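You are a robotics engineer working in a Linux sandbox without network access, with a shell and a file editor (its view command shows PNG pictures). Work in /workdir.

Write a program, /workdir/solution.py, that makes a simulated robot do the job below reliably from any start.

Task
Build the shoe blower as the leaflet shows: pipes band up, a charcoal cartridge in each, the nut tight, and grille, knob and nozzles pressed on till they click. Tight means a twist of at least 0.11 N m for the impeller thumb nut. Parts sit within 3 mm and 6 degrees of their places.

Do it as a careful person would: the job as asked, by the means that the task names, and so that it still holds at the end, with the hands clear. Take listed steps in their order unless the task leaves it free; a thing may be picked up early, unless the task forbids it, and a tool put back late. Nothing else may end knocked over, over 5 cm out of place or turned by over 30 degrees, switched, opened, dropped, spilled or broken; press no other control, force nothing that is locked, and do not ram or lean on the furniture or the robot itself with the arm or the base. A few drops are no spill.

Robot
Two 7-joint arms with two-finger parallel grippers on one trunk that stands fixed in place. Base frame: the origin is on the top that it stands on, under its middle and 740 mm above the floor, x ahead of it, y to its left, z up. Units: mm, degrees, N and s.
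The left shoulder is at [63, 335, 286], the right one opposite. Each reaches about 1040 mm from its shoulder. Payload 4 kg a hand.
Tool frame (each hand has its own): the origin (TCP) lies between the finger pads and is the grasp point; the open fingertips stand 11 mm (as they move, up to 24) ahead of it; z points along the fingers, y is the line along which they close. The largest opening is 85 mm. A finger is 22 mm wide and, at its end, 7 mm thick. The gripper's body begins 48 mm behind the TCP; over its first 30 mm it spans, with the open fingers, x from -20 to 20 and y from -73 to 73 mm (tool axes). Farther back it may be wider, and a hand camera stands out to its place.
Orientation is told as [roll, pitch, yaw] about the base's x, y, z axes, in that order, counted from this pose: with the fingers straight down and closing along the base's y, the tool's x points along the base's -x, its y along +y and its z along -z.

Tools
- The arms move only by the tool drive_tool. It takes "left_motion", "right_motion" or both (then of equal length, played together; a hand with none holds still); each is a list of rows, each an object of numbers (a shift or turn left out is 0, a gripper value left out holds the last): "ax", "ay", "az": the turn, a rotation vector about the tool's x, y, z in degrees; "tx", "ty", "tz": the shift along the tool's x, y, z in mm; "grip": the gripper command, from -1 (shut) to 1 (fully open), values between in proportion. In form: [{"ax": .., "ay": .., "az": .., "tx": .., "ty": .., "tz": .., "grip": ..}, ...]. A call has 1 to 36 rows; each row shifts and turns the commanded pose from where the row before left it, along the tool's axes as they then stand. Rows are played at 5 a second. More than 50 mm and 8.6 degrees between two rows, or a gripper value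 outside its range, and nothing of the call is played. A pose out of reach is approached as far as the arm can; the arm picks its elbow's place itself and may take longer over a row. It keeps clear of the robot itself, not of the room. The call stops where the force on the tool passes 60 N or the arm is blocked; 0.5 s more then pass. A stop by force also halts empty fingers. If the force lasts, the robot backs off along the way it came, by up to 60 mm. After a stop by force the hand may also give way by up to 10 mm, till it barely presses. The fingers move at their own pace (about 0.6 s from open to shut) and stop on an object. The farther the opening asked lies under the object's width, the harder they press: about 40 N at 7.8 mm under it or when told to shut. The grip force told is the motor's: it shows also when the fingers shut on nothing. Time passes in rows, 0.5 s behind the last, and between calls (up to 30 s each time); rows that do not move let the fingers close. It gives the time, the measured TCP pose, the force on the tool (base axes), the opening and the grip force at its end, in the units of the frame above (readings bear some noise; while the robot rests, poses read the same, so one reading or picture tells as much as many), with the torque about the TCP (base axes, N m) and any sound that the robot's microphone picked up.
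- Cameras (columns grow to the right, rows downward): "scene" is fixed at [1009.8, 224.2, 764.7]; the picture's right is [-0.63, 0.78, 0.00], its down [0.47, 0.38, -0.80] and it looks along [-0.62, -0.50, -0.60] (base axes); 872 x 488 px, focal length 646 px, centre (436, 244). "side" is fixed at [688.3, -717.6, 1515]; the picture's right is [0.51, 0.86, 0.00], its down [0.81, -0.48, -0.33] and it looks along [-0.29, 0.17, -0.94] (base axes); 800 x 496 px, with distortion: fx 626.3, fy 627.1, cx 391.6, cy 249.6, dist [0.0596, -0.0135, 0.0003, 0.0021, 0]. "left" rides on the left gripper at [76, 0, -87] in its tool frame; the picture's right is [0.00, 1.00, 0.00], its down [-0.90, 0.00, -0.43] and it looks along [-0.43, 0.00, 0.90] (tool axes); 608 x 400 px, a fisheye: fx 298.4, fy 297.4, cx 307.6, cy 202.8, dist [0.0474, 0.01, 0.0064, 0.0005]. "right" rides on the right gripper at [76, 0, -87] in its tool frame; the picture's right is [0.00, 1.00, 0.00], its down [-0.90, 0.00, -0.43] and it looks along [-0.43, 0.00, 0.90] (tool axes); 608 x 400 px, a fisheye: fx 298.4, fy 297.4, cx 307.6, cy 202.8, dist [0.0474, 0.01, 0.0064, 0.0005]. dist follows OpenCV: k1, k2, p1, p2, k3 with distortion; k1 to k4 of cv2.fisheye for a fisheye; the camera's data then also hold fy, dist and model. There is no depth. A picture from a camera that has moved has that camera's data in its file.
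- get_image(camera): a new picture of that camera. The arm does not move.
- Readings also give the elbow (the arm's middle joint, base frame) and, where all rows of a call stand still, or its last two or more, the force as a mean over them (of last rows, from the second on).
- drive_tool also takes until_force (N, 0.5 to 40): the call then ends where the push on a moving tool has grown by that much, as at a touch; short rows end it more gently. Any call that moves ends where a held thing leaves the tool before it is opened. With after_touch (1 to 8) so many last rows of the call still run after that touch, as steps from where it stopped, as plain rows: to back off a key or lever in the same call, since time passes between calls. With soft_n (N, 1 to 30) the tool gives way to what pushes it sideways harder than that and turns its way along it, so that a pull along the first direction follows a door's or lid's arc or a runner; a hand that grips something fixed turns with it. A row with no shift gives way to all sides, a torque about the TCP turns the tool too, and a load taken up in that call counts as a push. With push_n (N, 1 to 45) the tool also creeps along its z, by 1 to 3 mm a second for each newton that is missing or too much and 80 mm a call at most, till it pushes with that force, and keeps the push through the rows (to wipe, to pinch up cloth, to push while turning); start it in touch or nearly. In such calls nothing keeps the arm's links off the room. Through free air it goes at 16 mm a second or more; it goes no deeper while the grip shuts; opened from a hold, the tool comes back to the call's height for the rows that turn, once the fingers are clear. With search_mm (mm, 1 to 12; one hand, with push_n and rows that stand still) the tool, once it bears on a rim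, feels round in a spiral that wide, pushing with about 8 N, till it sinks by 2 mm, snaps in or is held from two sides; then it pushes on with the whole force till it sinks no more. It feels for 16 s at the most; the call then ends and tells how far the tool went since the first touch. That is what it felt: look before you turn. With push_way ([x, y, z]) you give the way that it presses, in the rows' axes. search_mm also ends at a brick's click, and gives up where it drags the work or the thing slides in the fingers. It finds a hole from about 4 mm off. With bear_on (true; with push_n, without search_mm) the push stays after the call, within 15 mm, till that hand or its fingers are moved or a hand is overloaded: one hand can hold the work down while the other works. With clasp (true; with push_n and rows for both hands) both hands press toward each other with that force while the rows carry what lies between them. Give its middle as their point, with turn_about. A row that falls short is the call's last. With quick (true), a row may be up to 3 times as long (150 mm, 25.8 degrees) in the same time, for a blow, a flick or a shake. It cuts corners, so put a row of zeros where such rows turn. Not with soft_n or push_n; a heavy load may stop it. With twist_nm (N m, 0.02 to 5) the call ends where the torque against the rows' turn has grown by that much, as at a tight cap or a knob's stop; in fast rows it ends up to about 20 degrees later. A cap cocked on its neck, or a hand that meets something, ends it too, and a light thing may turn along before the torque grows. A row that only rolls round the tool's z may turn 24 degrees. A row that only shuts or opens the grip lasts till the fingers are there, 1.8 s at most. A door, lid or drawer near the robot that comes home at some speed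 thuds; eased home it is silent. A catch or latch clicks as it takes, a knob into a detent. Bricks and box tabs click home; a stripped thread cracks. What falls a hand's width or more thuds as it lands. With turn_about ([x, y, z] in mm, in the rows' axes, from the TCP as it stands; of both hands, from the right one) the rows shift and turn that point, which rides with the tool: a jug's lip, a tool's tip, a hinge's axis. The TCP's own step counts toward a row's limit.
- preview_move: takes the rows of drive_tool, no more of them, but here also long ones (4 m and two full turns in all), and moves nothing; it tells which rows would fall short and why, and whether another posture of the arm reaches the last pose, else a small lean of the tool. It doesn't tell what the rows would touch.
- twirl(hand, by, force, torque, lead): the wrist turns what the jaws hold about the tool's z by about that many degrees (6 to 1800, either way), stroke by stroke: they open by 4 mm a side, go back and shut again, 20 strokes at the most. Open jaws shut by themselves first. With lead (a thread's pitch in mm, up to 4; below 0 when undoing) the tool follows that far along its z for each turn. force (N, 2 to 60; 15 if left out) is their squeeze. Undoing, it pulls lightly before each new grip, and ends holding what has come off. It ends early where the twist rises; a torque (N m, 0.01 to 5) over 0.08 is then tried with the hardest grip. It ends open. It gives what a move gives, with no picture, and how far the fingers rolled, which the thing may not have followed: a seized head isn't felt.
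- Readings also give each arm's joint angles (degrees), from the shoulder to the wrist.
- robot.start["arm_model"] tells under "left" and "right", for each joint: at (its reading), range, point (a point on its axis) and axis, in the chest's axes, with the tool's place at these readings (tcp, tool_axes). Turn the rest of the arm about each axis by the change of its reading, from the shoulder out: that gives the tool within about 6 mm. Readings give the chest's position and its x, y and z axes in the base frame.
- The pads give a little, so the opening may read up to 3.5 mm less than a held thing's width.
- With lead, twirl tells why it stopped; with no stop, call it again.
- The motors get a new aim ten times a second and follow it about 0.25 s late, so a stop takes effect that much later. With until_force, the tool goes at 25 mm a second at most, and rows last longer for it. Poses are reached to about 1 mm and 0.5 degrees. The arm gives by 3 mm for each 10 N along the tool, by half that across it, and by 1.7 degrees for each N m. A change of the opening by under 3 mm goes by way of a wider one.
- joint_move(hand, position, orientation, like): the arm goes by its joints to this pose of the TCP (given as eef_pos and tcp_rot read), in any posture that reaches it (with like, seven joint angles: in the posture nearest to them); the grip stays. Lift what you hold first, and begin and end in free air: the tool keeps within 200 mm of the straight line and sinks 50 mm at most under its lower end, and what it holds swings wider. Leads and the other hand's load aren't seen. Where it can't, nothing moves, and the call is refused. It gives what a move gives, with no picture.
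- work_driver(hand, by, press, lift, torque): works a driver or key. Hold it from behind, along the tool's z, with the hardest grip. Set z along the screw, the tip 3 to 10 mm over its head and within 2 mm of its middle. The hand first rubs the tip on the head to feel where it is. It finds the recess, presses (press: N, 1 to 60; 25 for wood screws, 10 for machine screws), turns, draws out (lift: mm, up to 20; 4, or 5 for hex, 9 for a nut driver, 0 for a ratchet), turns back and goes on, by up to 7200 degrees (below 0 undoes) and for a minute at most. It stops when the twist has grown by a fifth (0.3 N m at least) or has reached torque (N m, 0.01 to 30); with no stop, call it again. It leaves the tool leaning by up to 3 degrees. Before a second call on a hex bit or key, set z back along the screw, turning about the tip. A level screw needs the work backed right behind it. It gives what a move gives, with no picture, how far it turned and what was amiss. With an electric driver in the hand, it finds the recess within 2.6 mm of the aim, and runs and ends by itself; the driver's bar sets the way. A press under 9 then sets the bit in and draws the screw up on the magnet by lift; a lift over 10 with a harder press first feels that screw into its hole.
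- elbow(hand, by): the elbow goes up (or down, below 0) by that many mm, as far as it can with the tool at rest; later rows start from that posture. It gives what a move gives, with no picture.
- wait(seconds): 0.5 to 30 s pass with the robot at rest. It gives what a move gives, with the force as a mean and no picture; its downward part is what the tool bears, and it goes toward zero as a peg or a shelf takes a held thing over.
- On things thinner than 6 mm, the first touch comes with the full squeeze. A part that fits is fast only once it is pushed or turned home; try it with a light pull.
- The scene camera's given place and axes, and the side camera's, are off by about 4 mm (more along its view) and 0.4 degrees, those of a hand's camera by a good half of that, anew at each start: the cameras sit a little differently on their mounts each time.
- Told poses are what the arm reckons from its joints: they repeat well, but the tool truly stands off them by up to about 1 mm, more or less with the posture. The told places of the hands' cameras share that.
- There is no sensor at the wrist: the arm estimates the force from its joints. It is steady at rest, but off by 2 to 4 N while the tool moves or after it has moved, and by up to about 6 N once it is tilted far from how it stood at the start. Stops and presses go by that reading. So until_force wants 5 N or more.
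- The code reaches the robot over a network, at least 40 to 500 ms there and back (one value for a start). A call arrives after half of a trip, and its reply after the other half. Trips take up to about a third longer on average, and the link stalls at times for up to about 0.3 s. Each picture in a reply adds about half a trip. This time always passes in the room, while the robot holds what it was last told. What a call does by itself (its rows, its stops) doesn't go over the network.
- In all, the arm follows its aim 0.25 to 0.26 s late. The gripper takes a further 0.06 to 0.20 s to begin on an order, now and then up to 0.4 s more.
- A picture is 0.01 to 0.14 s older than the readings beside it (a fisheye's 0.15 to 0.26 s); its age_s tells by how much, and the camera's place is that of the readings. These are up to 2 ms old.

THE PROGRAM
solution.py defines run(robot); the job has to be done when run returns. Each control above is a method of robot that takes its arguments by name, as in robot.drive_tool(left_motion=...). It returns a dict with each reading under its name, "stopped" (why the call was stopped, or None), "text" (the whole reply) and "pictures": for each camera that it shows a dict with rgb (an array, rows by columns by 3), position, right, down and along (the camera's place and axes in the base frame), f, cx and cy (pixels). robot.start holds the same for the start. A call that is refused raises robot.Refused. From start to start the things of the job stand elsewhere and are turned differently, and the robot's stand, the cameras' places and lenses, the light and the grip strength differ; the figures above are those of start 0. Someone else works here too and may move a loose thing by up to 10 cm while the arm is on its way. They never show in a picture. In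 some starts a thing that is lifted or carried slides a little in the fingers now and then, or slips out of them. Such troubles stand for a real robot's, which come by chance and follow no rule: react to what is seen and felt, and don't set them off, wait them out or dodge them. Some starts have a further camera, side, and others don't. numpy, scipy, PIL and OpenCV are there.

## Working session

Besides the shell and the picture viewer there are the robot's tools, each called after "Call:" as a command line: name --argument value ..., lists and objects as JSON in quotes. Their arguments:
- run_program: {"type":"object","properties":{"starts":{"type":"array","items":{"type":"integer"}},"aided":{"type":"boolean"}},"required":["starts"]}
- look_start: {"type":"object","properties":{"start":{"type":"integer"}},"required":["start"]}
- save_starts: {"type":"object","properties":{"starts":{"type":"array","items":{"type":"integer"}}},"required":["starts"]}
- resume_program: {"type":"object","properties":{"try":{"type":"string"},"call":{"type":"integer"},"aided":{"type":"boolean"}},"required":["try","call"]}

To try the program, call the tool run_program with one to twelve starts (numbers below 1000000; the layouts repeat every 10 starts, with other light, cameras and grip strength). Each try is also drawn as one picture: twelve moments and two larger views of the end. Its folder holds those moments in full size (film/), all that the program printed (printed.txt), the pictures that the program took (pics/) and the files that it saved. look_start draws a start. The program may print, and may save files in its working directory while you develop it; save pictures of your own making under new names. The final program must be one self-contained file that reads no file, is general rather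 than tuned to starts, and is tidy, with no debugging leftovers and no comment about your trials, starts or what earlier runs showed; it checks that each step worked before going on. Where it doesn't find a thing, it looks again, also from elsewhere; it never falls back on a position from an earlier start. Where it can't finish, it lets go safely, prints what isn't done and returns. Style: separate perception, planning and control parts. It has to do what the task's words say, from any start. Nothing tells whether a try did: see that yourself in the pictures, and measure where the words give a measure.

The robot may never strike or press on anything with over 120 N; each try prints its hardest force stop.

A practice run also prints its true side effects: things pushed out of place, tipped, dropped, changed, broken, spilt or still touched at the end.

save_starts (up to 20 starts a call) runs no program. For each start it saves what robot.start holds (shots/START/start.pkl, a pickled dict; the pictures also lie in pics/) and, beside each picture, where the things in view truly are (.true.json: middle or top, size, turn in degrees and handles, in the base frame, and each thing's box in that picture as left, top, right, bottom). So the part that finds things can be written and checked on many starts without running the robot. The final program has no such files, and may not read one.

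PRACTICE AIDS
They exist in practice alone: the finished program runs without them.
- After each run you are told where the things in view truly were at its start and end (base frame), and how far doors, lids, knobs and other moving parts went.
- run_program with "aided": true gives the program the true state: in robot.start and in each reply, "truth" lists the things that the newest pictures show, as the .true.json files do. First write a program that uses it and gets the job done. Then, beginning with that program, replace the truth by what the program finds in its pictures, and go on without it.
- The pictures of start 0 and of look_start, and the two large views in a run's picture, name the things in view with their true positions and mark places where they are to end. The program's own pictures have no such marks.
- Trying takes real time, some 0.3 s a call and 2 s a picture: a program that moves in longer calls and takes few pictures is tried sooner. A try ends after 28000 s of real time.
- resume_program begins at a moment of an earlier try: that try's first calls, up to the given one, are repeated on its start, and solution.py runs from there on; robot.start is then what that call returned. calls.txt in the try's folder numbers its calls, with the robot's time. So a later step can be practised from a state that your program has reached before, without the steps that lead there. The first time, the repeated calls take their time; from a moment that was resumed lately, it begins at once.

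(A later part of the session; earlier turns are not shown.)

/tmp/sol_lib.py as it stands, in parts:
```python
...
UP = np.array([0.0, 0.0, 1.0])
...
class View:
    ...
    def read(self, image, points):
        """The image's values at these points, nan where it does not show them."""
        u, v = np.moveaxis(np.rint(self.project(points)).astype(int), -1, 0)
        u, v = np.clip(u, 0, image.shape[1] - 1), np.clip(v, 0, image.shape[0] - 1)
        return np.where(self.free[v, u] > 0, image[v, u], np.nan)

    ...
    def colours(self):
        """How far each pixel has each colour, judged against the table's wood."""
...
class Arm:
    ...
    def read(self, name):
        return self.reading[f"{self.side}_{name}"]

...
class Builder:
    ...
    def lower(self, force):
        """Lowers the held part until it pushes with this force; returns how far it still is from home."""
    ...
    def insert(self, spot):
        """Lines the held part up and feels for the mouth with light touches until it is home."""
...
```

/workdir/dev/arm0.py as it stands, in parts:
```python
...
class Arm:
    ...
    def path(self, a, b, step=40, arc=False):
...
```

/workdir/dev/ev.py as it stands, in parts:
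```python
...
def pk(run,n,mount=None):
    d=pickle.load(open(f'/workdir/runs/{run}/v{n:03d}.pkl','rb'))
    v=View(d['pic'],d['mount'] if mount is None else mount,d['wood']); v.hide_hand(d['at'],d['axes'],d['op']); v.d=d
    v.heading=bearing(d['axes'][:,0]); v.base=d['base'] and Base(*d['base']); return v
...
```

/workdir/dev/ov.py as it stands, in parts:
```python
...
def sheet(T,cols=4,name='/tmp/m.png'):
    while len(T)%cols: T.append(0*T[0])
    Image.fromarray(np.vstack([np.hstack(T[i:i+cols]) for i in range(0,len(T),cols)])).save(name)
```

```bash
cd /workdir; cat src/50_job.py
```

```text
# ------------------------------------------------------------------ The job

TOUCH = 9.0                      # the push that counts as a touch
PRESSES = (15.0, 22.0, 30.0)     # the pushes that are tried in turn on a part that has to click
NUT_PINCH = 17.0                 # an opening at which the fingers slip on the nut before they can strip it
NUT_TIGHT, NUT_FIRM = 0.15, 0.22  # the twist that the nut has to hold, and the one that it is then given


class BaseMoved(Trouble):
    """The base is no longer where it was."""


class Missing(Trouble):
    """A thing was looked for everywhere in vain."""


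class Builder:
    """Carries out the leaflet's steps with the right arm and its camera."""

    def __init__(self, robot):
        self.robot, self.arm, self.bench = robot, Arm(robot, "right"), Bench()
        self.reach, self.mount, self.wood, self.hold = self.arm.reach, np.zeros(6), None, None
        self.tight = False

    # Looking

    def look(self):
        if self.hold and not self.arm.holds(self.hold.opening):
            raise Dropped("it slipped out of the fingers")
        view = View(self.robot.get_image(camera="right")["pictures"]["right"], self.mount, self.wood)
        view.hide_hand(self.arm.at, self.arm.axes, self.arm.read("opening"))
        if self.wood is None:
            self.wood = view.wood = wood_tone([view])
        if self.hold:
            self.hold.track(view)
        return view

    @property
    def safe_height(self):
        return travel_height(self.bench, self.hold and self.hold.kind)

    def look_from(self, pose):
        self.arm.travel(pose, self.safe_height, None if self.hold else OPEN)
        return self.look()

    def lookouts(self, near=None):
        """Poses to look at the table from, first from both sides of a given place."""
        poses = [self.reach.pose(*place) for place in LOOKOUTS]
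        if near is not None:
            distance = np.clip(gap(near, self.reach.shoulder), 220, 580)
            poses[:0] = [self.reach.pose(distance, self.reach.outward(near), 270, roll) for roll in (0, 130)]
        return list(filter(self.reach.allows, (pose.raised(self.safe_height) for pose in poses)))

    def find_base(self):
        for pose in self.lookouts(self.bench.base and self.bench.base.at):
            view = self.look_from(pose)
            found = measure_base(view, search_base(view), self.bench.mounted, rough=True)
            if found.support > 0.6 and found.seen > 0.55:
                self.bench.base = found.as_base
                return
        raise Missing("the base was not found")

    def check_base(self, view, spot, glance=False):
        """Makes sure that the base has stayed, and takes over its new fit; of a glance only a good one."""
        found = measure_base(view, self.bench.base, self.bench.mounted)
        if glance and found.seen < 0.2:
            return
        if found.support < 0.5 or gap(found.as_base.place(spot), self.bench.base.place(spot)) > 8:
            raise BaseMoved("the base has been moved")
        if found.support > 0.8 or not glance:
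            self.bench.base = found.as_base

    def calibrate(self):
        """Finds the base, and from views of it from four sides how the camera sits on its mount."""
        self.find_base()
        middle = self.bench.base.at
        distance, outward = np.clip(gap(middle, self.reach.shoulder), 150, 560), self.reach.outward(middle)
        poses = [self.reach.pose(distance, outward, 200, roll) for roll in (-135, -45, 45, 135)]
        views = [self.look_from(self.reach.lifted(pose)) for pose in poses]
        found = measure_mount(views, self.bench.base)
        if found.support < 0.8:
            raise Trouble("the base was not seen clearly")
        self.bench.base, self.mount, self.wood = found.as_base, found.mount, wood_tone(views)

    def survey(self, kinds, near=None):
        """Looks around until enough parts of these kinds are known."""
        for pose in self.lookouts(near):
            if all(self.bench.lacks(kind) <= 0 for kind in kinds):
                return
            self.bench.note(self.look_from(pose))

    # Picking up

    def approach(self, kind, spot):
        """Brings the open fingers just over a part of this kind; returns its foot and the grasp."""
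        near = self.arm.at
        for _ in range(8):
            if not self.bench.known(kind):
                self.survey([kind], near)
            if not self.bench.known(kind):
                break
            part, first = plan_grasp(self.reach, self.bench, self.bench.known(kind), spot)
            near, top = part.at, part.at[2] + kind.height
            seen = self.bench.note(self.look_from(first.raised(top + 80)))
            same = [other for other in seen if other.kind is kind and gap(other.at, near) < 15]
            if not same:
                self.bench.forget(kind, near)
                continue
            part, grasp = plan_grasp(self.reach, self.bench, same, spot)
            turned = np.abs(grasp.axes - first.axes).max() > 0.2
            self.arm.travel(grasp.raised(top + 36), self.safe_height * turned, loose_opening(kind))
            found = measure_part(self.look(), kind, part.at, 4.5)
            if found.support > 0.45:
                return point(found.at, part.at[2]), grasp.shifted(point(found.at - part.at, 0))
        raise Missing(f"no {kind.name} was found")

    def fetch(self, kind, spot):
        foot, grasp = self.approach(kind, spot)
        if gap(grasp.at, self.arm.at) > 0.8:
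            self.arm.shift(point(grasp.at - self.arm.at, 0))
        if self.arm.shift(grasp.at - self.arm.at, step=5, force=TOUCH):
            raise Trouble(f"the fingers met something beside the {kind.name}")
        width = 2 * kind.radius - kind.squash
        self.arm.clasp(width if kind.squash else 0)
        if not self.arm.holds(width) or self.arm.read("opening") > width + 4:
            raise Trouble(f"the fingers missed the {kind.name}")
        self.hold = Hold(kind, self.look(), foot, turn("z", self.arm.pose.heading), self.arm.read("opening"))
        self.bench.forget(kind, foot)
        if kind is PIPE:
            self.bench.pegs.append((*foot[:2], 11, 0, 55))
        self.arm.shift(55 * UP, step=10)
        self.look()

    def release(self):
        kind, self.hold = self.hold.kind, None
        self.arm.grip(loose_opening(kind))
        self.arm.shift((kind.height - kind.tips + 25) * UP, step=20)

    def put_back(self):
        """Stands the held part where it came from."""
        hold, heading = self.hold, self.reach.outward(self.hold.origin)
        self.look_from(carrying_pose(hold, self.arm.pose, hold.origin + 55 * UP, heading))
        self.arm.shift(point(hold.origin - hold.foot, 0))
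        self.arm.shift((hold.origin[2] - hold.foot[2] - 1) * UP, step=5, force=TOUCH)
        self.release()
        self.bench.loose.append(Part(hold.kind, hold.origin))

    # Putting in place

    def mouth_in(self, view, spot, guess):
        """Where the mouth for the held part stands. That of a pipe is measured on the pipe itself."""
        kind = self.hold.kind
        if kind not in (CARTRIDGE, NOZZLE):
            return self.bench.base.place(spot, kind.mouth)
        if kind is NOZZLE:
            view.hide_part(CARTRIDGE, point(guess, CARTRIDGE.seat + CARTRIDGE.sunk), np.eye(3))
        found = measure_part(view, PIPE, point(guess, PIPE.seat), 3, sunk=90)
        return point(found.at if found.support > 0.65 else guess, kind.mouth)

    def hover(self, spot):
        """Brings the held part high over its spot; returns where the mouth is."""
        hold, kind = self.hold, self.hold.kind
        if abs(hold.tilt) > 4 and kind is not PIPE:
            raise Trouble(f"the {kind.name} has tilted in the fingers")
        _, pose = best_pose(self.reach, self.bench, kind, self.bench.base.place(spot, kind.seat),
                            self.arm.pose.lean - hold.tilt)
        if pose is None:
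            raise Trouble(f"the {kind.name} does not reach its place as it is held")
        foot = self.bench.base.place(spot, kind.mouth + 55) - 15 * toward(pose.heading)
        view = self.look_from(carrying_pose(hold, self.arm.pose, foot, pose.heading))
        self.check_base(view, spot)
        return self.mouth_in(view, spot, self.bench.base.place(spot))

    def line_up(self, spot, mouth):
        """Stands the held part upright just over the mouth; returns where that is, as seen from there."""
        hold = self.hold
        for corrections in range(4):
            goal = mouth + (13 if hold.kind is NOZZLE else 7) * UP
            if abs(hold.tilt) > 4 and hold.kind is not PIPE:
                raise Trouble(f"the {hold.kind.name} has tilted in the fingers")
            if abs(hold.tilt) > 1.2:
                self.arm.move(carrying_pose(hold, self.arm.pose, goal, self.arm.pose.heading))
            elif gap(goal, hold.foot) > 0.3 + 0.2 * corrections or abs(goal[2] - hold.foot[2]) > 3:
                self.arm.shift(goal - hold.foot, step=15)
            else:
                break
            view = self.look()
            self.check_base(view, spot, glance=True)
            mouth = self.mouth_in(view, spot, mouth)
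        return mouth

    def lower(self, force):
        """Lowers the held part until it pushes with this force; returns how far it still is from home."""
        kind = self.hold.kind
        self.arm.shift((kind.seat - (0 if kind.squash else 10) - self.hold.foot[2]) * UP, step=2, force=force)
        self.look()
        if self.hold.foot[2] < kind.seat - 6:
            raise BaseMoved(f"the {kind.name} met nothing")
        return self.hold.foot[2] - kind.seat

    def push_home(self):
        """Tries the held part where it is; tells whether it went home, with a click if it has one."""
        self.arm.sounds.clear()
        left = self.lower(self.hold.kind.touch)
        if not self.hold.kind.clicks:
            return left < 2.2
        for force in PRESSES:
            if left < 7 and "snap" not in "".join(self.arm.sounds):
                left = self.lower(force)
        return "snap" in "".join(self.arm.sounds)

    def insert(self, spot):
        """Lines the held part up and feels for the mouth with light touches until it is home."""
        hold = self.hold
        for _ in range(2):
            aim = Aim(self.line_up(spot, self.hover(spot)))
            for _ in range(14):
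                if self.push_home():
                    return
                aim.missed(hold.foot)
                self.arm.shift((hold.kind.mouth + 3 - hold.foot[2]) * UP)
                self.look()
                if abs(hold.tilt) > 1.2:
                    break
                self.arm.shift(point(aim.best - hold.foot, 0))
        raise Trouble(f"the {hold.kind.name} does not go in")

    def shows(self, view, kind, spot, z, within=3.0):
        """Whether a view shows a part of this kind on its spot, with its foot at this height."""
        due = self.bench.base.place(spot, z)
        found = measure_part(view, kind, due, 4.5, kind.sunk)
        return found.support > 0.45 and gap(found.at, due) < within

    def in_place(self, kind, spot):
        """Looks from two sides whether a part sits in its place."""
        for roll in (0, 100):
            foot = self.bench.base.place(spot, kind.seat)
            pose = Pose(foot + (kind.height + 55) * UP, self.reach.outward(foot) + roll)
            view = self.look_from(self.reach.lifted(pose.raised(self.safe_height)))
            self.check_base(view, spot)
            if self.shows(view, kind, spot, kind.seat):
                return True
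        return False

    def mount_part(self, kind, spot):
        if (kind, spot) not in self.bench.done:
            if not self.hold:
                self.fetch(kind, spot)
            self.insert(spot)
            self.bench.done.append((kind, spot))
            self.release()
            if self.shows(self.look(), kind, spot, kind.seat):
                return
        if not self.in_place(kind, spot):
            self.bench.done.pop()
            raise Dropped(f"the {kind.name} is not in its place")

    def run_down(self, stroke):
        """Turns the nut stroke by stroke; tells whether it came to hold against the twist."""
        arc = stroke[0].heading - stroke[-1].heading
        for turns in np.arange(arc, 360 * (NUT_TURNS + 3), arc) / 360:
            if gap(stroke[0].at, self.arm.at) > 1.2:
                self.arm.move(stroke[0])
            self.arm.grip(NUT_PINCH)
            if not self.arm.holds(2 * NUT.radius):
                raise BaseMoved("the fingers missed the nut")
            self.arm.follow(stroke[1:], start=stroke[0])
            self.arm.grip(loose_opening(NUT))
            if turns < NUT_TURNS:
                self.arm.follow(stroke[-2::-1], start=stroke[-1])
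            elif self.arm.twist(NUT_TIGHT):
                self.arm.twist(NUT_FIRM)
                return True
            else:
                self.arm.follow(self.reach.way(self.arm.pose, stroke[-1]) + stroke[-2::-1], loose_opening(NUT))
        return False

    def tighten(self):
        """Screws the nut, which rests on the shaft, down tight."""
        stroke = plan_stroke(self.reach, self.bench.base.place(FAN, NUT_HOME))
        over = stroke[len(stroke) // 2].shifted(45 * UP)
        if gap(over.at, self.arm.at) > 10:
            self.look_from(over)
        self.arm.move(over, loose_opening(NUT))
        self.check_base(self.look(), FAN)
        stroke = plan_stroke(self.reach, self.bench.base.place(FAN, NUT_HOME))
        self.arm.move(stroke[0].shifted(20 * UP))
        if self.arm.shift(stroke[0].at - self.arm.at, step=4, force=TOUCH):
            raise Trouble("the fingers met something beside the nut")
        held = self.run_down(stroke)
        self.arm.shift(35 * UP)
        view = self.look()
        self.check_base(view, FAN)
        self.tight = held and self.shows(view, NUT, FAN, NUT_HOME, within=2.0)
        if not self.tight:
            raise Trouble("the nut is not tight")

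    # Dealing with troubles

    def back_out(self):
        """Takes the hand out of the work, empty."""
        if self.hold:
            self.put_back()
        else:
            self.arm.grip(min(self.arm.read("opening") + 10, OPEN))
            self.arm.shift(30 * UP)

    def unstick(self):
        """Takes the arm up and into an easy posture."""
        pose = self.lookouts()[0]
        with suppress(Stuck):
            if not self.hold:
                self.back_out()
            self.arm.shift(max(pose.at[2] - self.arm.at[2], 0) * UP, step=30)
        self.arm.reset(pose)

    def find_again(self):
        """Looks for a part that has fallen."""
        kind = STEPS[len(self.bench.done)][0]
        self.survey([kind], self.arm.at)

    def attempt(self, action):
        """Carries out an action; after a trouble it puts that right and begins the action again."""
        remedy = None
        for tries_left in range(9, -1, -1):
            try:
                if remedy:
                    remedy()
                return action()
            except Trouble as trouble:
                if isinstance(trouble, Dropped):
                    self.hold = None
                if isinstance(trouble, Missing) or not tries_left:
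                    raise
                remedies = {BaseMoved: self.look_for_base, Dropped: self.find_again, Stuck: self.unstick}
                remedy = remedies.get(type(trouble), self.back_out)

    def look_for_base(self):
        if not self.hold:
            self.back_out()
        self.find_base()

    def park_left_arm(self):
        idle = Arm(self.robot, "left")
        aside = idle.reach.pose(340, 45, 400, 60)
        try:
            idle.travel(aside, 0)
        except Stuck:
            idle.reset(aside)

    def build(self):
        self.park_left_arm()
        self.attempt(self.calibrate)
        self.attempt(partial(self.survey, KINDS))
        for kind, spot in STEPS:
            self.attempt(partial(self.mount_part, kind, spot))
            if kind is NUT:
                self.attempt(self.tighten)

    def leave(self):
        """Lets go of what the hand holds and takes it clear of the work."""
        with suppress(Trouble, self.robot.Refused):
            if self.hold:
                self.put_back()
        with suppress(Trouble, self.robot.Refused):
            self.arm.grip(min(self.arm.read("opening") + 14, OPEN))
            self.arm.travel(self.lookouts()[0], self.safe_height, OPEN)

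    def left_undone(self):
        steps = [f"fit the {kind.name}" for kind, _ in STEPS[len(self.bench.done):]]
        return steps if self.tight else ["tighten the nut"] + steps


def run(robot):
    builder = Builder(robot)
    try:
        builder.build()
    except (Trouble, robot.Refused) as trouble:
        print(f"Stopped: {trouble}. Not done: {', '.join(builder.left_undone())}.")
    builder.leave()
```

```bash
cd /workdir; cat dev/spy.py dev/dropper.py dev/sum.py dev/seg.sh dev/ed.py dev/ev.py dev/ov.py dev/fell.py dev/t_stray.py; ls runs | tail -50
```

```text
# ---- development logging
import pickle as _pk, time as _tm, traceback as _tb, os as _os
np.set_printoptions(precision=2, suppress=True, linewidth=220)
_LOG = open('log.txt', 'w'); _S = dict(n=0, truth=[], b=None, quiet=0, calls=0, t0=_tm.time())
def _log(*a): print(*a, file=_LOG, flush=True)
def _wrap(owner, name, after=None, before=None):
    g = globals()
    f = g[name] if owner is None else getattr(owner, name)
    def w(*a, **k):
        if before: before(*a, **k)
        r = f(*a, **k)
        if after: after(r, *a, **k)
        return r
    if owner is None: g[name] = w
    else: setattr(owner, name, w)
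def _nm(x):
    if isinstance(x, Kind): return x.name
    if isinstance(x, Part): return f'{x.kind.name}@{x.at[:2].round(0)}'
    if isinstance(x, Pose): return f'pose{x.at.round(0)}h{x.heading:.0f}l{x.lean:.0f}'
    if isinstance(x, View): return 'view'
    if isinstance(x, list) and len(x) > 9: return f'[{len(x)}]'
    if isinstance(x, (list, tuple)) and x and isinstance(x[0], (Kind, Part, Pose)): return '[' + ','.join(map(_nm, x)) + ']'
    return str(x)
_play = Arm.play
def _aplay(self, rows, **k):
    try: return _play(self, rows, **k)
    finally:
        r = self.reading; p = self.pose
        what = f'{len(rows)}rows' + ''.join(f' {a}={v}' for a, v in k.items())
        st = (r['stopped'] or '').split(';')[0].replace('(right hand)', '').replace('the force on the tool changed by as much as was asked', 'FORCE')
        _log(f"    t{r['clock']:.0f} {what} -> {self.at} h{p.heading:.0f} l{p.lean:.1f} F{self.read('ft_force')} Tz{self.read('torque')[2]} op{self.read('opening')}/{self.read('grasp_force')}", st, r.get('heard') or '')
        if 'short' in r['text'] or 'reach' in r['text']: _log('    TEXT', [l for l in r['text'].split('\n') if 'short' in l or 'reach' in l], self.read('joint angles'))
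Arm.play = _aplay
_wrap(Arm, 'twist', lambda r, a, t: _log(f"    TWIST {t} -> {r} rolled {a.reading.get('fingers rolled')} strokes {a.reading.get('strokes')} {a.reading['stopped']} {a.at} h{a.pose.heading:.0f} op{a.read('opening')}", a.reading.get('heard') or ''))
_wrap(Arm, 'clasp', lambda r, a, o: _log(f"    clasped op{a.read('opening')}/{a.read('grasp_force')}"))
class _Robot:
    def __init__(s, r): s.r = r
    def __getattr__(s, n):
        _S['calls'] += n in ('drive_tool', 'twirl', 'joint_move', 'wait', 'elbow', 'preview_move')
        return getattr(s.r, n)
    def get_image(s, **k):
        _S['calls'] += 1
        r = s.r.get_image(**k); _S['n'] += 1; _S['truth'] = r.get('truth', []); b = _S['b']
        h = b.hold
        _pk.dump(dict(pic=r['pictures']['right'], at=b.arm.at, axes=b.arm.axes, op=b.arm.read('opening'), truth=_S['truth'], mount=b.mount, wood=b.wood,
                      base=b.bench.base and (b.bench.base.at, b.bench.base.yaw), mounted=b.bench.mounted,
                      hold=h and (h.kind.name, h.in_view, h.opening)), open(f"v{_S['n']:03d}.pkl", 'wb'))
        _log(f"  pic {_S['n']} call {_S['calls']}")
        return r
def _fit(f): return f'{f.at} s{f.support:.2f} v{f.seen:.2f}'
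def _true(at, r=25):
    ts = [t for t in _S['truth'] if gap(t['centre'], at) < r and t['name'] != 'blower base']
    return ' '.join(f"<{t['name'].split()[-1]} {t['centre'][:2]} z{t['foot_top_z'][0]} t{t['tilt']}>" for t in ts)
def _q(d):
    def f(*a, **k): _S['quiet'] += d
    return f
_wrap(None, 'find_kind', before=_q(1), after=_q(-1))
_wrap(None, 'measure_part', lambda r, v, kind, at, *a, **k: _S['quiet'] or _log('      part', kind.name, _fit(r), 'off', r.at - at, _true(at)))
_track = Hold.track
def _htrack(h, v):
    foot, axes = v.at + v.axes @ h.in_view[0], v.axes @ h.in_view[1]; _track(h, v); d = (h.foot - foot) @ axes
    _log('      held', h.foot, f'tilt {h.tilt:.1f}', f'SLID {d}' if np.abs(d).max() > .05 else '', _true(h.foot, 8))
Hold.track = _htrack
_wrap(Hold, '__init__', lambda r, h, kind, v, foot, axes, op: _log('      grip', h.foot, 'off', (h.foot - foot) @ axes, len(h.edges)))
_wrap(None, 'measure_base', lambda r, v, b, c, **k: _log('      base', _fit(r), f'yaw {r.as_base.yaw:.2f} off', r.at[:2] - b.at[:2]))
_wrap(None, 'measure_mount', lambda r, v, b: _log('      mount', _fit(r), r.mount))
_wrap(Bench, 'note', lambda r, s, v: _log('      note', *[f'{p.kind.name[:3]}({p.at[0]:.0f},{p.at[1]:.0f}){p.score:.1f}' for p in r], '| lacks', [k.name[:3] + str(s.lacks(k)) for k in KINDS if s.lacks(k)]))
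_wrap(None, 'plan_grasp', lambda r, reach, *a: _log('      plan', _nm(r[0]), _nm(r[1]), f'roll {r[1].heading - reach.outward(r[1].at):.0f}'))
for _n, _f in list(vars(Builder).items()):
    if callable(_f) and _n not in ('look', 'look_from', 'lookouts', 'check_base', '__init__', 'mouth_in', 'shows', 'push_home', 'attempt'):
        _wrap(Builder, _n, before=lambda s, *a, _n=_n, **k: _log(_n.upper(), *map(_nm, a)))
_wrap(Builder, '__init__', before=lambda s, r: _S.update(b=s))
_ti = Trouble.__init__
Trouble.__init__ = lambda s, *a: (_log('!! TROUBLE', type(s).__name__, *a), _ti(s, *a))[1]
_run = run
def run(robot):
    try: _run(_Robot(robot))
    except Exception: _log(_tb.format_exc()); print(_tb.format_exc()[-150:])
    _log('END real', round(_tm.time() - _S['t0']), 'cpu', round(_tm.process_time()), 'pics', _S['n'])

# ---- development: lets go of the part in mid-carry, to exercise the recovery
_D = dict(armed=False, rng=None)
_play2 = Arm.play
def _dplay(self, rows, **k):
    if _D['armed'] and len(rows) > 4 and not k:
        _D['armed'] = False
        n = int(_D['rng'].integers(len(rows) // 3, len(rows)))
        rows = [dict(r) for r in rows[:n + 2]]; rows[n - 2 if n > 2 else 0]['grip'] = min(1, (self.read('opening') + (22 if _S['b'].hold.kind.squash else 12)) / 42.5 - 1)
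        _play2(self, rows); _log('   INJECTED DROP row', n)
        raise Dropped('injected')
    return _play2(self, rows, **k)
Arm.play = _dplay
def _seed(robot): _D['rng'] = np.random.default_rng(int(abs(robot.start['pictures']['right']['rgb'].sum())) % 100000)
import sys,re,glob
# one line per attempt: sum.py RUNGLOB [all]
for d in sorted(glob.glob('/workdir/runs/'+sys.argv[1])):
    L=open(d+'/log.txt').read().split('\n'); print('==',d.split('/')[-1],[l for l in L if l.startswith('END')],*[l.strip()[6:] for l in L if l.startswith('      mount')])
    cur='';pic=0;odd=False
    def flush():
        if cur and (odd or len(sys.argv)>2): print(cur)
    for i,l in enumerate(L):
        if l.startswith('  pic'): pic=int(l.split()[1])
        if l.startswith('MOUNT_PART'): flush(); cur='%s@%d:'%(l.split()[1][:4],pic); odd=False; n=0
        elif l.startswith('!!'): cur+=' !![%d %s]'%(pic,l[11:70]); odd=True
        elif l.startswith('      plan'): pl=re.search(r'l(-?\d+) roll (-?\d+)',l); 
        elif l.startswith('INSERT'): cur+=' L%s/r%s'%pl.groups()
        elif l.startswith('LOWER'):
            z=[x for x in L[i+1:i+5] if x.startswith('      held')]; n+=1
            cur+=' %s>%s%s'%(l.split()[1][:-2],re.search(r'(-?[\d.]+) *\] tilt',z[0])[1][:5] if z else '?','*' if 'snap' in L[i+1] else ''); odd|=n>(3 if cur[:4]=='nozz' else 1)
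        elif l.startswith('RELEASE'):
            z=[x for x in L[i+1:i+7] if x.startswith('      part')]
            if z:
                m=re.search(r's([\d.]+) v[\d.]+ off \[ *(\S+) +(\S+)',z[0]); g=(float(m[2])**2+float(m[3])**2)**.5; cur+=' chk s%s d%.1f'%(m[1],g); odd|=g>2 or float(m[1])<.53
        elif 'TWIST' in l: cur+=' tw%s/%s'%(l.split()[3][0],l.split()[5]); odd|=cur.count(' tw')>3
        elif 'SLID' in l: cur+=' SLID@%d'%pic; odd=True
        elif l.startswith('    TEXT') and 'left hand' not in l: cur+=' SHORT'; odd=True
    flush()
#!/bin/bash
# seg.sh RUN from_pic to_pic [width]
awk -v a=$2 -v b=$3 '/^  pic /{n=$2} n>=a && n<=b' /workdir/runs/$1/log.txt | sed 's/stopped in row/row/; s/until_force=/uf/; s/^ *//' | cut -c1-${4:-170}
def sub(s,a,b):
    assert s.count(a)==1,(s.count(a),a); return s.replace(a,b)
def between(s,a,b,new):
    i=s.index(a); j=s.index(b,i) if b else len(s); return s[:i]+new+s[j:]
import sys; sys.path[:0]=['/workdir/dev','/tmp']
from geo import pic_of, truth_of, glob, pickle, json
from sol_lib import *
import time
np.set_printoptions(precision=2,suppress=True,linewidth=200)
CAM=np.array([[0,-.9026,-.4305],[1,0,0],[0,-.4305,.9026]])  # camera axes (columns) in the tool frame
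def view_of(png,mount=np.zeros(6),wood=None,opening=85):
    v=View(pic_of(png),mount,wood); axes=v.told_axes@CAM.T; at=v.told_at-axes@[76,0,-87]
    v.hide_hand(at,axes,opening); v.tool=(at,axes); return v
NAMES={'fan impeller':IMPELLER,'impeller thumb nut':NUT,'fan cowl':COWL,'filter pad':PAD,'intake grille':GRILLE,'timer knob':KNOB,'air pipe':PIPE,'charcoal cartridge':CARTRIDGE,'air nozzle':NOZZLE}
def draw(v,outline,at,axes=np.eye(3),im=None,scale=1,col=(255,0,255)):
    im=cv2.resize(v.rgb,None,fx=scale,fy=scale,interpolation=cv2.INTER_CUBIC) if im is None else im
    for p in v.project(at+outline[:,:3]@axes.T): cv2.circle(im,tuple(int(round((k+.5)*scale-.5)) for k in p),0 if scale<3 else 1,col,-1)
    return im
def pk(run,n,mount=None):
    d=pickle.load(open(f'/workdir/runs/{run}/v{n:03d}.pkl','rb'))
    v=View(d['pic'],d['mount'] if mount is None else mount,d['wood']); v.hide_hand(d['at'],d['axes'],d['op']); v.d=d
    v.heading=bearing(d['axes'][:,0]); v.base=d['base'] and Base(*d['base']); return v
KIND={k.name:k for k in KINDS}
import sys; sys.path.insert(0,'/workdir/dev')
from ev import *
from PIL import Image
def tile(v,kind=None,f=None,op=None,crop=(190,150,430,380),sc=2,txt=''):
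    im=cv2.resize(v.rgb,None,fx=sc,fy=sc,interpolation=cv2.INTER_CUBIC)
    im=(255*(im/255.)**0.6).astype(np.uint8)
    if f is not None:
        o=part_outline(kind,(v.at-f.at)@f.axes,narrowed=op/(2*kind.radius) if kind.squash and op else 1.0)
        o=o[~np.isnan(v.read(v.free,f.at+o[:,:3]@f.axes.T))]
        draw(v,o,f.at,f.axes,im,sc)
    im=im[crop[1]*sc:crop[3]*sc,crop[0]*sc:crop[2]*sc].copy(); cv2.putText(im,txt,(4,14),0,0.5,(255,0,255),1); return im
def sheet(T,cols=4,name='/tmp/m.png'):
    while len(T)%cols: T.append(0*T[0])
    Image.fromarray(np.vstack([np.hstack(T[i:i+cols]) for i in range(0,len(T),cols)])).save(name)
import sys,re,ast; sys.path.insert(0,'/workdir/dev')
from ov import *
SHORT={'impeller':IMPELLER,'nut':NUT,'cowl':COWL,'pad':PAD,'grille':GRILLE,'knob':KNOB,'pipe':PIPE,'cartridge':CARTRIDGE,'nozzle':NOZZLE}
def cases(pat='020_*'):
    out=[]
    for d in sorted(glob.glob('/workdir/runs/'+pat)):
        L=open(d+'/log.txt').read().split('\n')
        for i,l in enumerate(L):
            if l.startswith('FELL'):
                news=ast.literal_eval(re.search(r'(\[\(.*\)\]|\[\]) pic',l)[1]); pic=int(l.split()[-1]); more=[]
                for m in L[i+1:]:
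                    if m.startswith(('FETCH','MOUNT_PART','SKIP','END')): break
                    if m.startswith('  pic'): more.append(int(m.split()[1]))
                for k,(name,c,t) in enumerate(news[:2]):
                    if name in SHORT and c[2]>0: out.append(dict(run=d.split('/')[-1],kind=SHORT[name],c=np.array(c),tilt=t,far=pic,near=more[2*k:2*k+2],own=name in l.split('from')[0]))
    return out
def crop(v,c,mm=60,px=220,txt=''):
    u=v.project(c); r=int(mm*300/np.linalg.norm(c-v.at))
    im=cv2.getRectSubPix(v.rgb,(2*r,2*r),tuple(map(float,u))); im=cv2.resize(im,(px,px),interpolation=cv2.INTER_CUBIC)
    im=(255*(im/255.)**0.7).astype(np.uint8); cv2.putText(im,txt,(2,12),0,0.42,(255,0,255),1); return im
if __name__=='__main__':
    T=[]
    for c in cases():
        if c['kind'].name.split()[-1] in sys.argv[1:] and c['near'] and c['own']:
            T.append(crop(pk(c['run'],c['near'][0]),c['c'],max(c['kind'].radius*1.7,c['kind'].height*.7),txt=f"{c['run'][-2:]}:{c['near'][0]} t{c['tilt']} z{c['c'][2]:.0f}"))
    sheet(T,7)
import sys; sys.path.insert(0,'/workdir/dev')
from fell import *
from multiprocessing import Pool
def known(v,c):
    cols=Bench(v.base).fixtures[:]+[(0,0,75,0,1000)]
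    for t in v.d['truth']:
        k=NAMES.get(t['name'])
        if k and np.linalg.norm(np.array(t['centre'])-c)>12: cols.append((*t['centre'][:2],k.radius if t['tilt']<20 else max(k.radius,k.height/2),0,t['foot_top_z'][1]))
    return cols
def one(c):
    k=c['kind']; out=f"{c['run'][-2:]}:{c['far']:3d} {k.name[:5]:5s} t{c['tilt']:<3} z{c['c'][2]:<3.0f}"; T=[]
    if 'far' in sys.argv:
        v=pk(c['run'],c['far']); t0=time.time(); S=spot_strays(v,k,v.base,known(v,c['c']))
        out+=f" {time.time()-t0:.0f}s vis{int(np.nan_to_num(v.read(v.free,c['c'])))} "+' '.join(f"{'*' if gap(m,c['c'])<20 else ''}{s:.2f}"+(f"/{np.linalg.norm(m-c['c']):.0f}" if gap(m,c['c'])<20 else '') for s,m in S[:7])
    elif len(c['near'])==2:
        V=[pk(c['run'],n) for n in c['near']]; t0=time.time()
        R=measure_stray(V,k,c['c']+(6,-5,4))
        out+=f' {time.time()-t0:4.1f}s n{len(R):<3}'
        if R:
            e,sup,sc,st=R[0]; alt=[r for r in R if r[3].axis@st.axis<.8]
            tt=[t for t in V[0].d['truth'] if NAMES.get(t['name']) is k and gap(t['centre'],c['c'])<15]; tc=np.array(tt[0]['centre']) if tt else c['c']
            out+=f" e{e:4.0f} s{sup:.2f} l{sc:.2f} tilt {st.tilt:3.0f} floor {st.floor:5.1f} err {(st.middle-tc).round(0)}"+(f" | alt e{alt[0][0]:.0f} t{alt[0][3].tilt:.0f}" if alt else '')
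            if abs(st.tilt-c['tilt'])>8 and not(k in(NUT,PAD,CARTRIDGE) and abs(180-st.tilt-c['tilt'])<8): out+='  <<<<'
            if '<<' in out or sup<.6:
                for v in V:
                    w=View.__new__(View); w.__dict__.update(v.__dict__); ax=turn('z',bearing(st.axis))@turn('y',st.tilt); o=part_outline(k,(v.at-st.foot)@ax)
                    u=v.project(tc); r=max(k.radius*1.9,k.height*.75)*300/np.linalg.norm(tc-v.at); im=crop(v,tc,max(k.radius*1.9,k.height*.75),300,out[:22]); r=int(r)
                    for p in (v.project(st.foot+o[:,:3]@ax.T)-u)*150/r+150: cv2.circle(im,tuple(map(int,p)),1,(255,0,255),-1)
                    T.append(im)
    return out,T
if __name__=='__main__':
    cv2.setNumThreads(1)
    C=[c for c in cases() if c['own'] and (not set(sys.argv)&set(SHORT) or c['kind'].name.split()[-1] in sys.argv)]
    C.sort(key=lambda c:KINDS.index(c['kind']))
    with Pool(2) as p: R=p.map(one,C,1)
    print('\n'.join(o for o,T in R if T or 'far' in sys.argv or 'all' in sys.argv)); T=sum((T for o,T in R),[])
    if T: sheet(T,6)
005_start11
005_start13
005_start15
005_start17
005_start19
005_start2
005_start4
005_start6
005_start8
006_start7
007_start7
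008_start7
009_start7
010_start7
011_start17
012_start7
013_start0
013_start1
013_start2
013_start3
014_start10
014_start12
015_start12
015_start17
015_start2
015_start24
015_start25
015_start26
015_start28
015_start29
018_start17
018_start19
018_start33
018_start36
018_start40
018_start43
018_start47
018_start5
018_start61
018_start64
018_start66
018_start8
019_start36
020_start20
020_start21
020_start22
020_start23
020_start27
020_start34
021_start19
```

```bash
cd /workdir; export OMP_NUM_THREADS=1 OPENBLAS_NUM_THREADS=1
cat > /tmp/t_space.py <<'E'
import sys; sys.path.insert(0,'/workdir/dev')
from ov import *
CELL,CORNER,SHAPE=20.0,np.array([-300,-1100,0.]),(65,80,15)
cells=CORNER+CELL*(np.moveaxis(np.indices(SHAPE),0,-1)+.5)
T=[]
for run in ['018_start5','018_start19','018_start36','018_start43']:
    free=np.zeros(SHAPE,bool); n=0; t0=time.time()
    for k in range(1,120):
        v=pk(run,k)
        if v.d['hold'] or v.wood is None: continue
        n+=1; free|=v.read(cv2.erode(v.colours['wood'],np.ones((7,7))),cells)>.8
    print(run,n,time.time()-t0)
    for z in (0,3,6,9,12):
        im=np.dstack([255*free[::-1,::-1,z]]*3).astype(np.uint8); im=cv2.resize(im,None,fx=4,fy=4,interpolation=0)
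        cv2.putText(im,f'z{z*20+10}',(2,12),0,.45,(255,0,255),1); T.append(im)
    im=cv2.imread(sorted(glob.glob(f'/workdir/shots/{run.split("start")[1]}/pics/*scene.png'))[0])[...,::-1]; T.append(cv2.resize(im,(T[-1].shape[1],T[-1].shape[0])))
sheet(T,6)
E
python3 /tmp/t_space.py
```

```text
018_start5 70 1.8885021209716797Traceback (most recent call last):
  File "/tmp/t_space.py", line 9, in <module>
    v=pk(run,k)
  File "/workdir/dev/ev.py", line 16, in pk
    d=pickle.load(open(f'/workdir/runs/{run}/v{n:03d}.pkl','rb'))
                  ~~~~^^^^^^^^^^^^^^^^^^^^^^^^^^^^^^^^^^^^^^^^^^
FileNotFoundError: [Errno 2] No such file or directory: '/workdir/runs/018_start19/v041.pkl'
```

View /tmp/m.png

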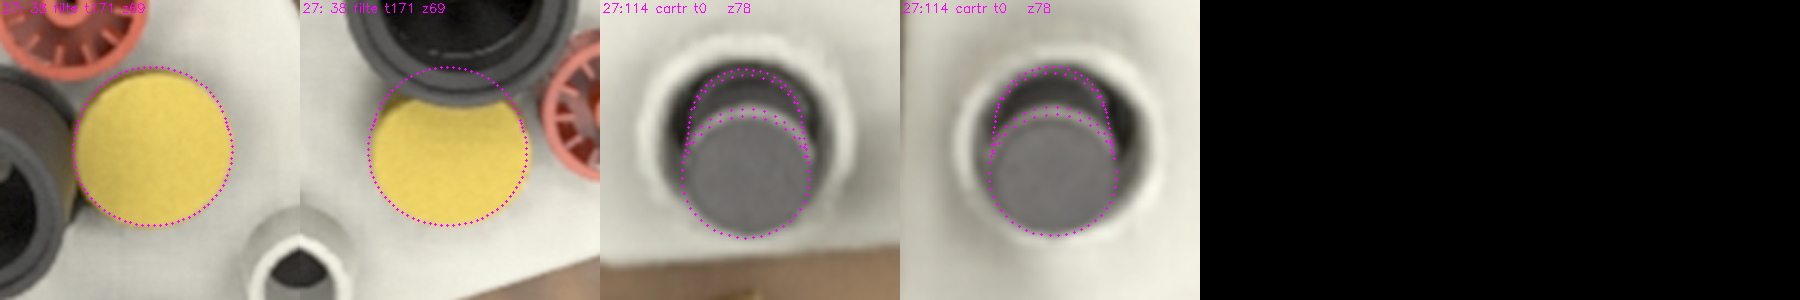

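```bash
cd /workdir; export OMP_NUM_THREADS=1 OPENBLAS_NUM_THREADS=1
cat > /tmp/t_space.py <<'E'
import sys,os; sys.path.insert(0,'/workdir/dev')
from ov import *
CELL,CORNER,SHAPE=20.0,np.array([-300,-1100,0.]),(65,80,15)
cells=CORNER+CELL*(np.moveaxis(np.indices(SHAPE),0,-1)+.5)
T=[]
for run in ['018_start5','018_start19','018_start36','018_start43']:
    free=np.zeros(SHAPE,bool); n=0; t0=time.time()
    for k in range(1,120):
        if not os.path.exists(f'/workdir/runs/{run}/v{k:03d}.pkl'): break
        v=pk(run,k)
        if v.d['hold'] or v.wood is None: continue
        n+=1; free|=v.read(cv2.erode(v.colours['wood'],np.ones((7,7))),cells)>.8
    print(run,n,time.time()-t0)
    for z in (0,3,6,9,12):
        im=np.dstack([255*free[::-1,::-1,z]]*3).astype(np.uint8); im=cv2.resize(im,None,fx=4,fy=4,interpolation=0)
        cv2.putText(im,f'z{z*20+10}',(2,12),0,.45,(255,0,255),1); T.append(im)
    im=cv2.imread(sorted(glob.glob(f'/workdir/shots/{run.split("start")[1]}/pics/*scene.png'))[0])[...,::-1]; T.append(cv2.resize(im,(T[-1].shape[1],T[-1].shape[0])))
sheet(T,6)
E
python3 /tmp/t_space.py
```

```text
018_start5 70 1.998162031173706
018_start19 22 0.5399379730224609
018_start36 16 0.47202086448669434
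018_start43 56 1.3436391353607178
```

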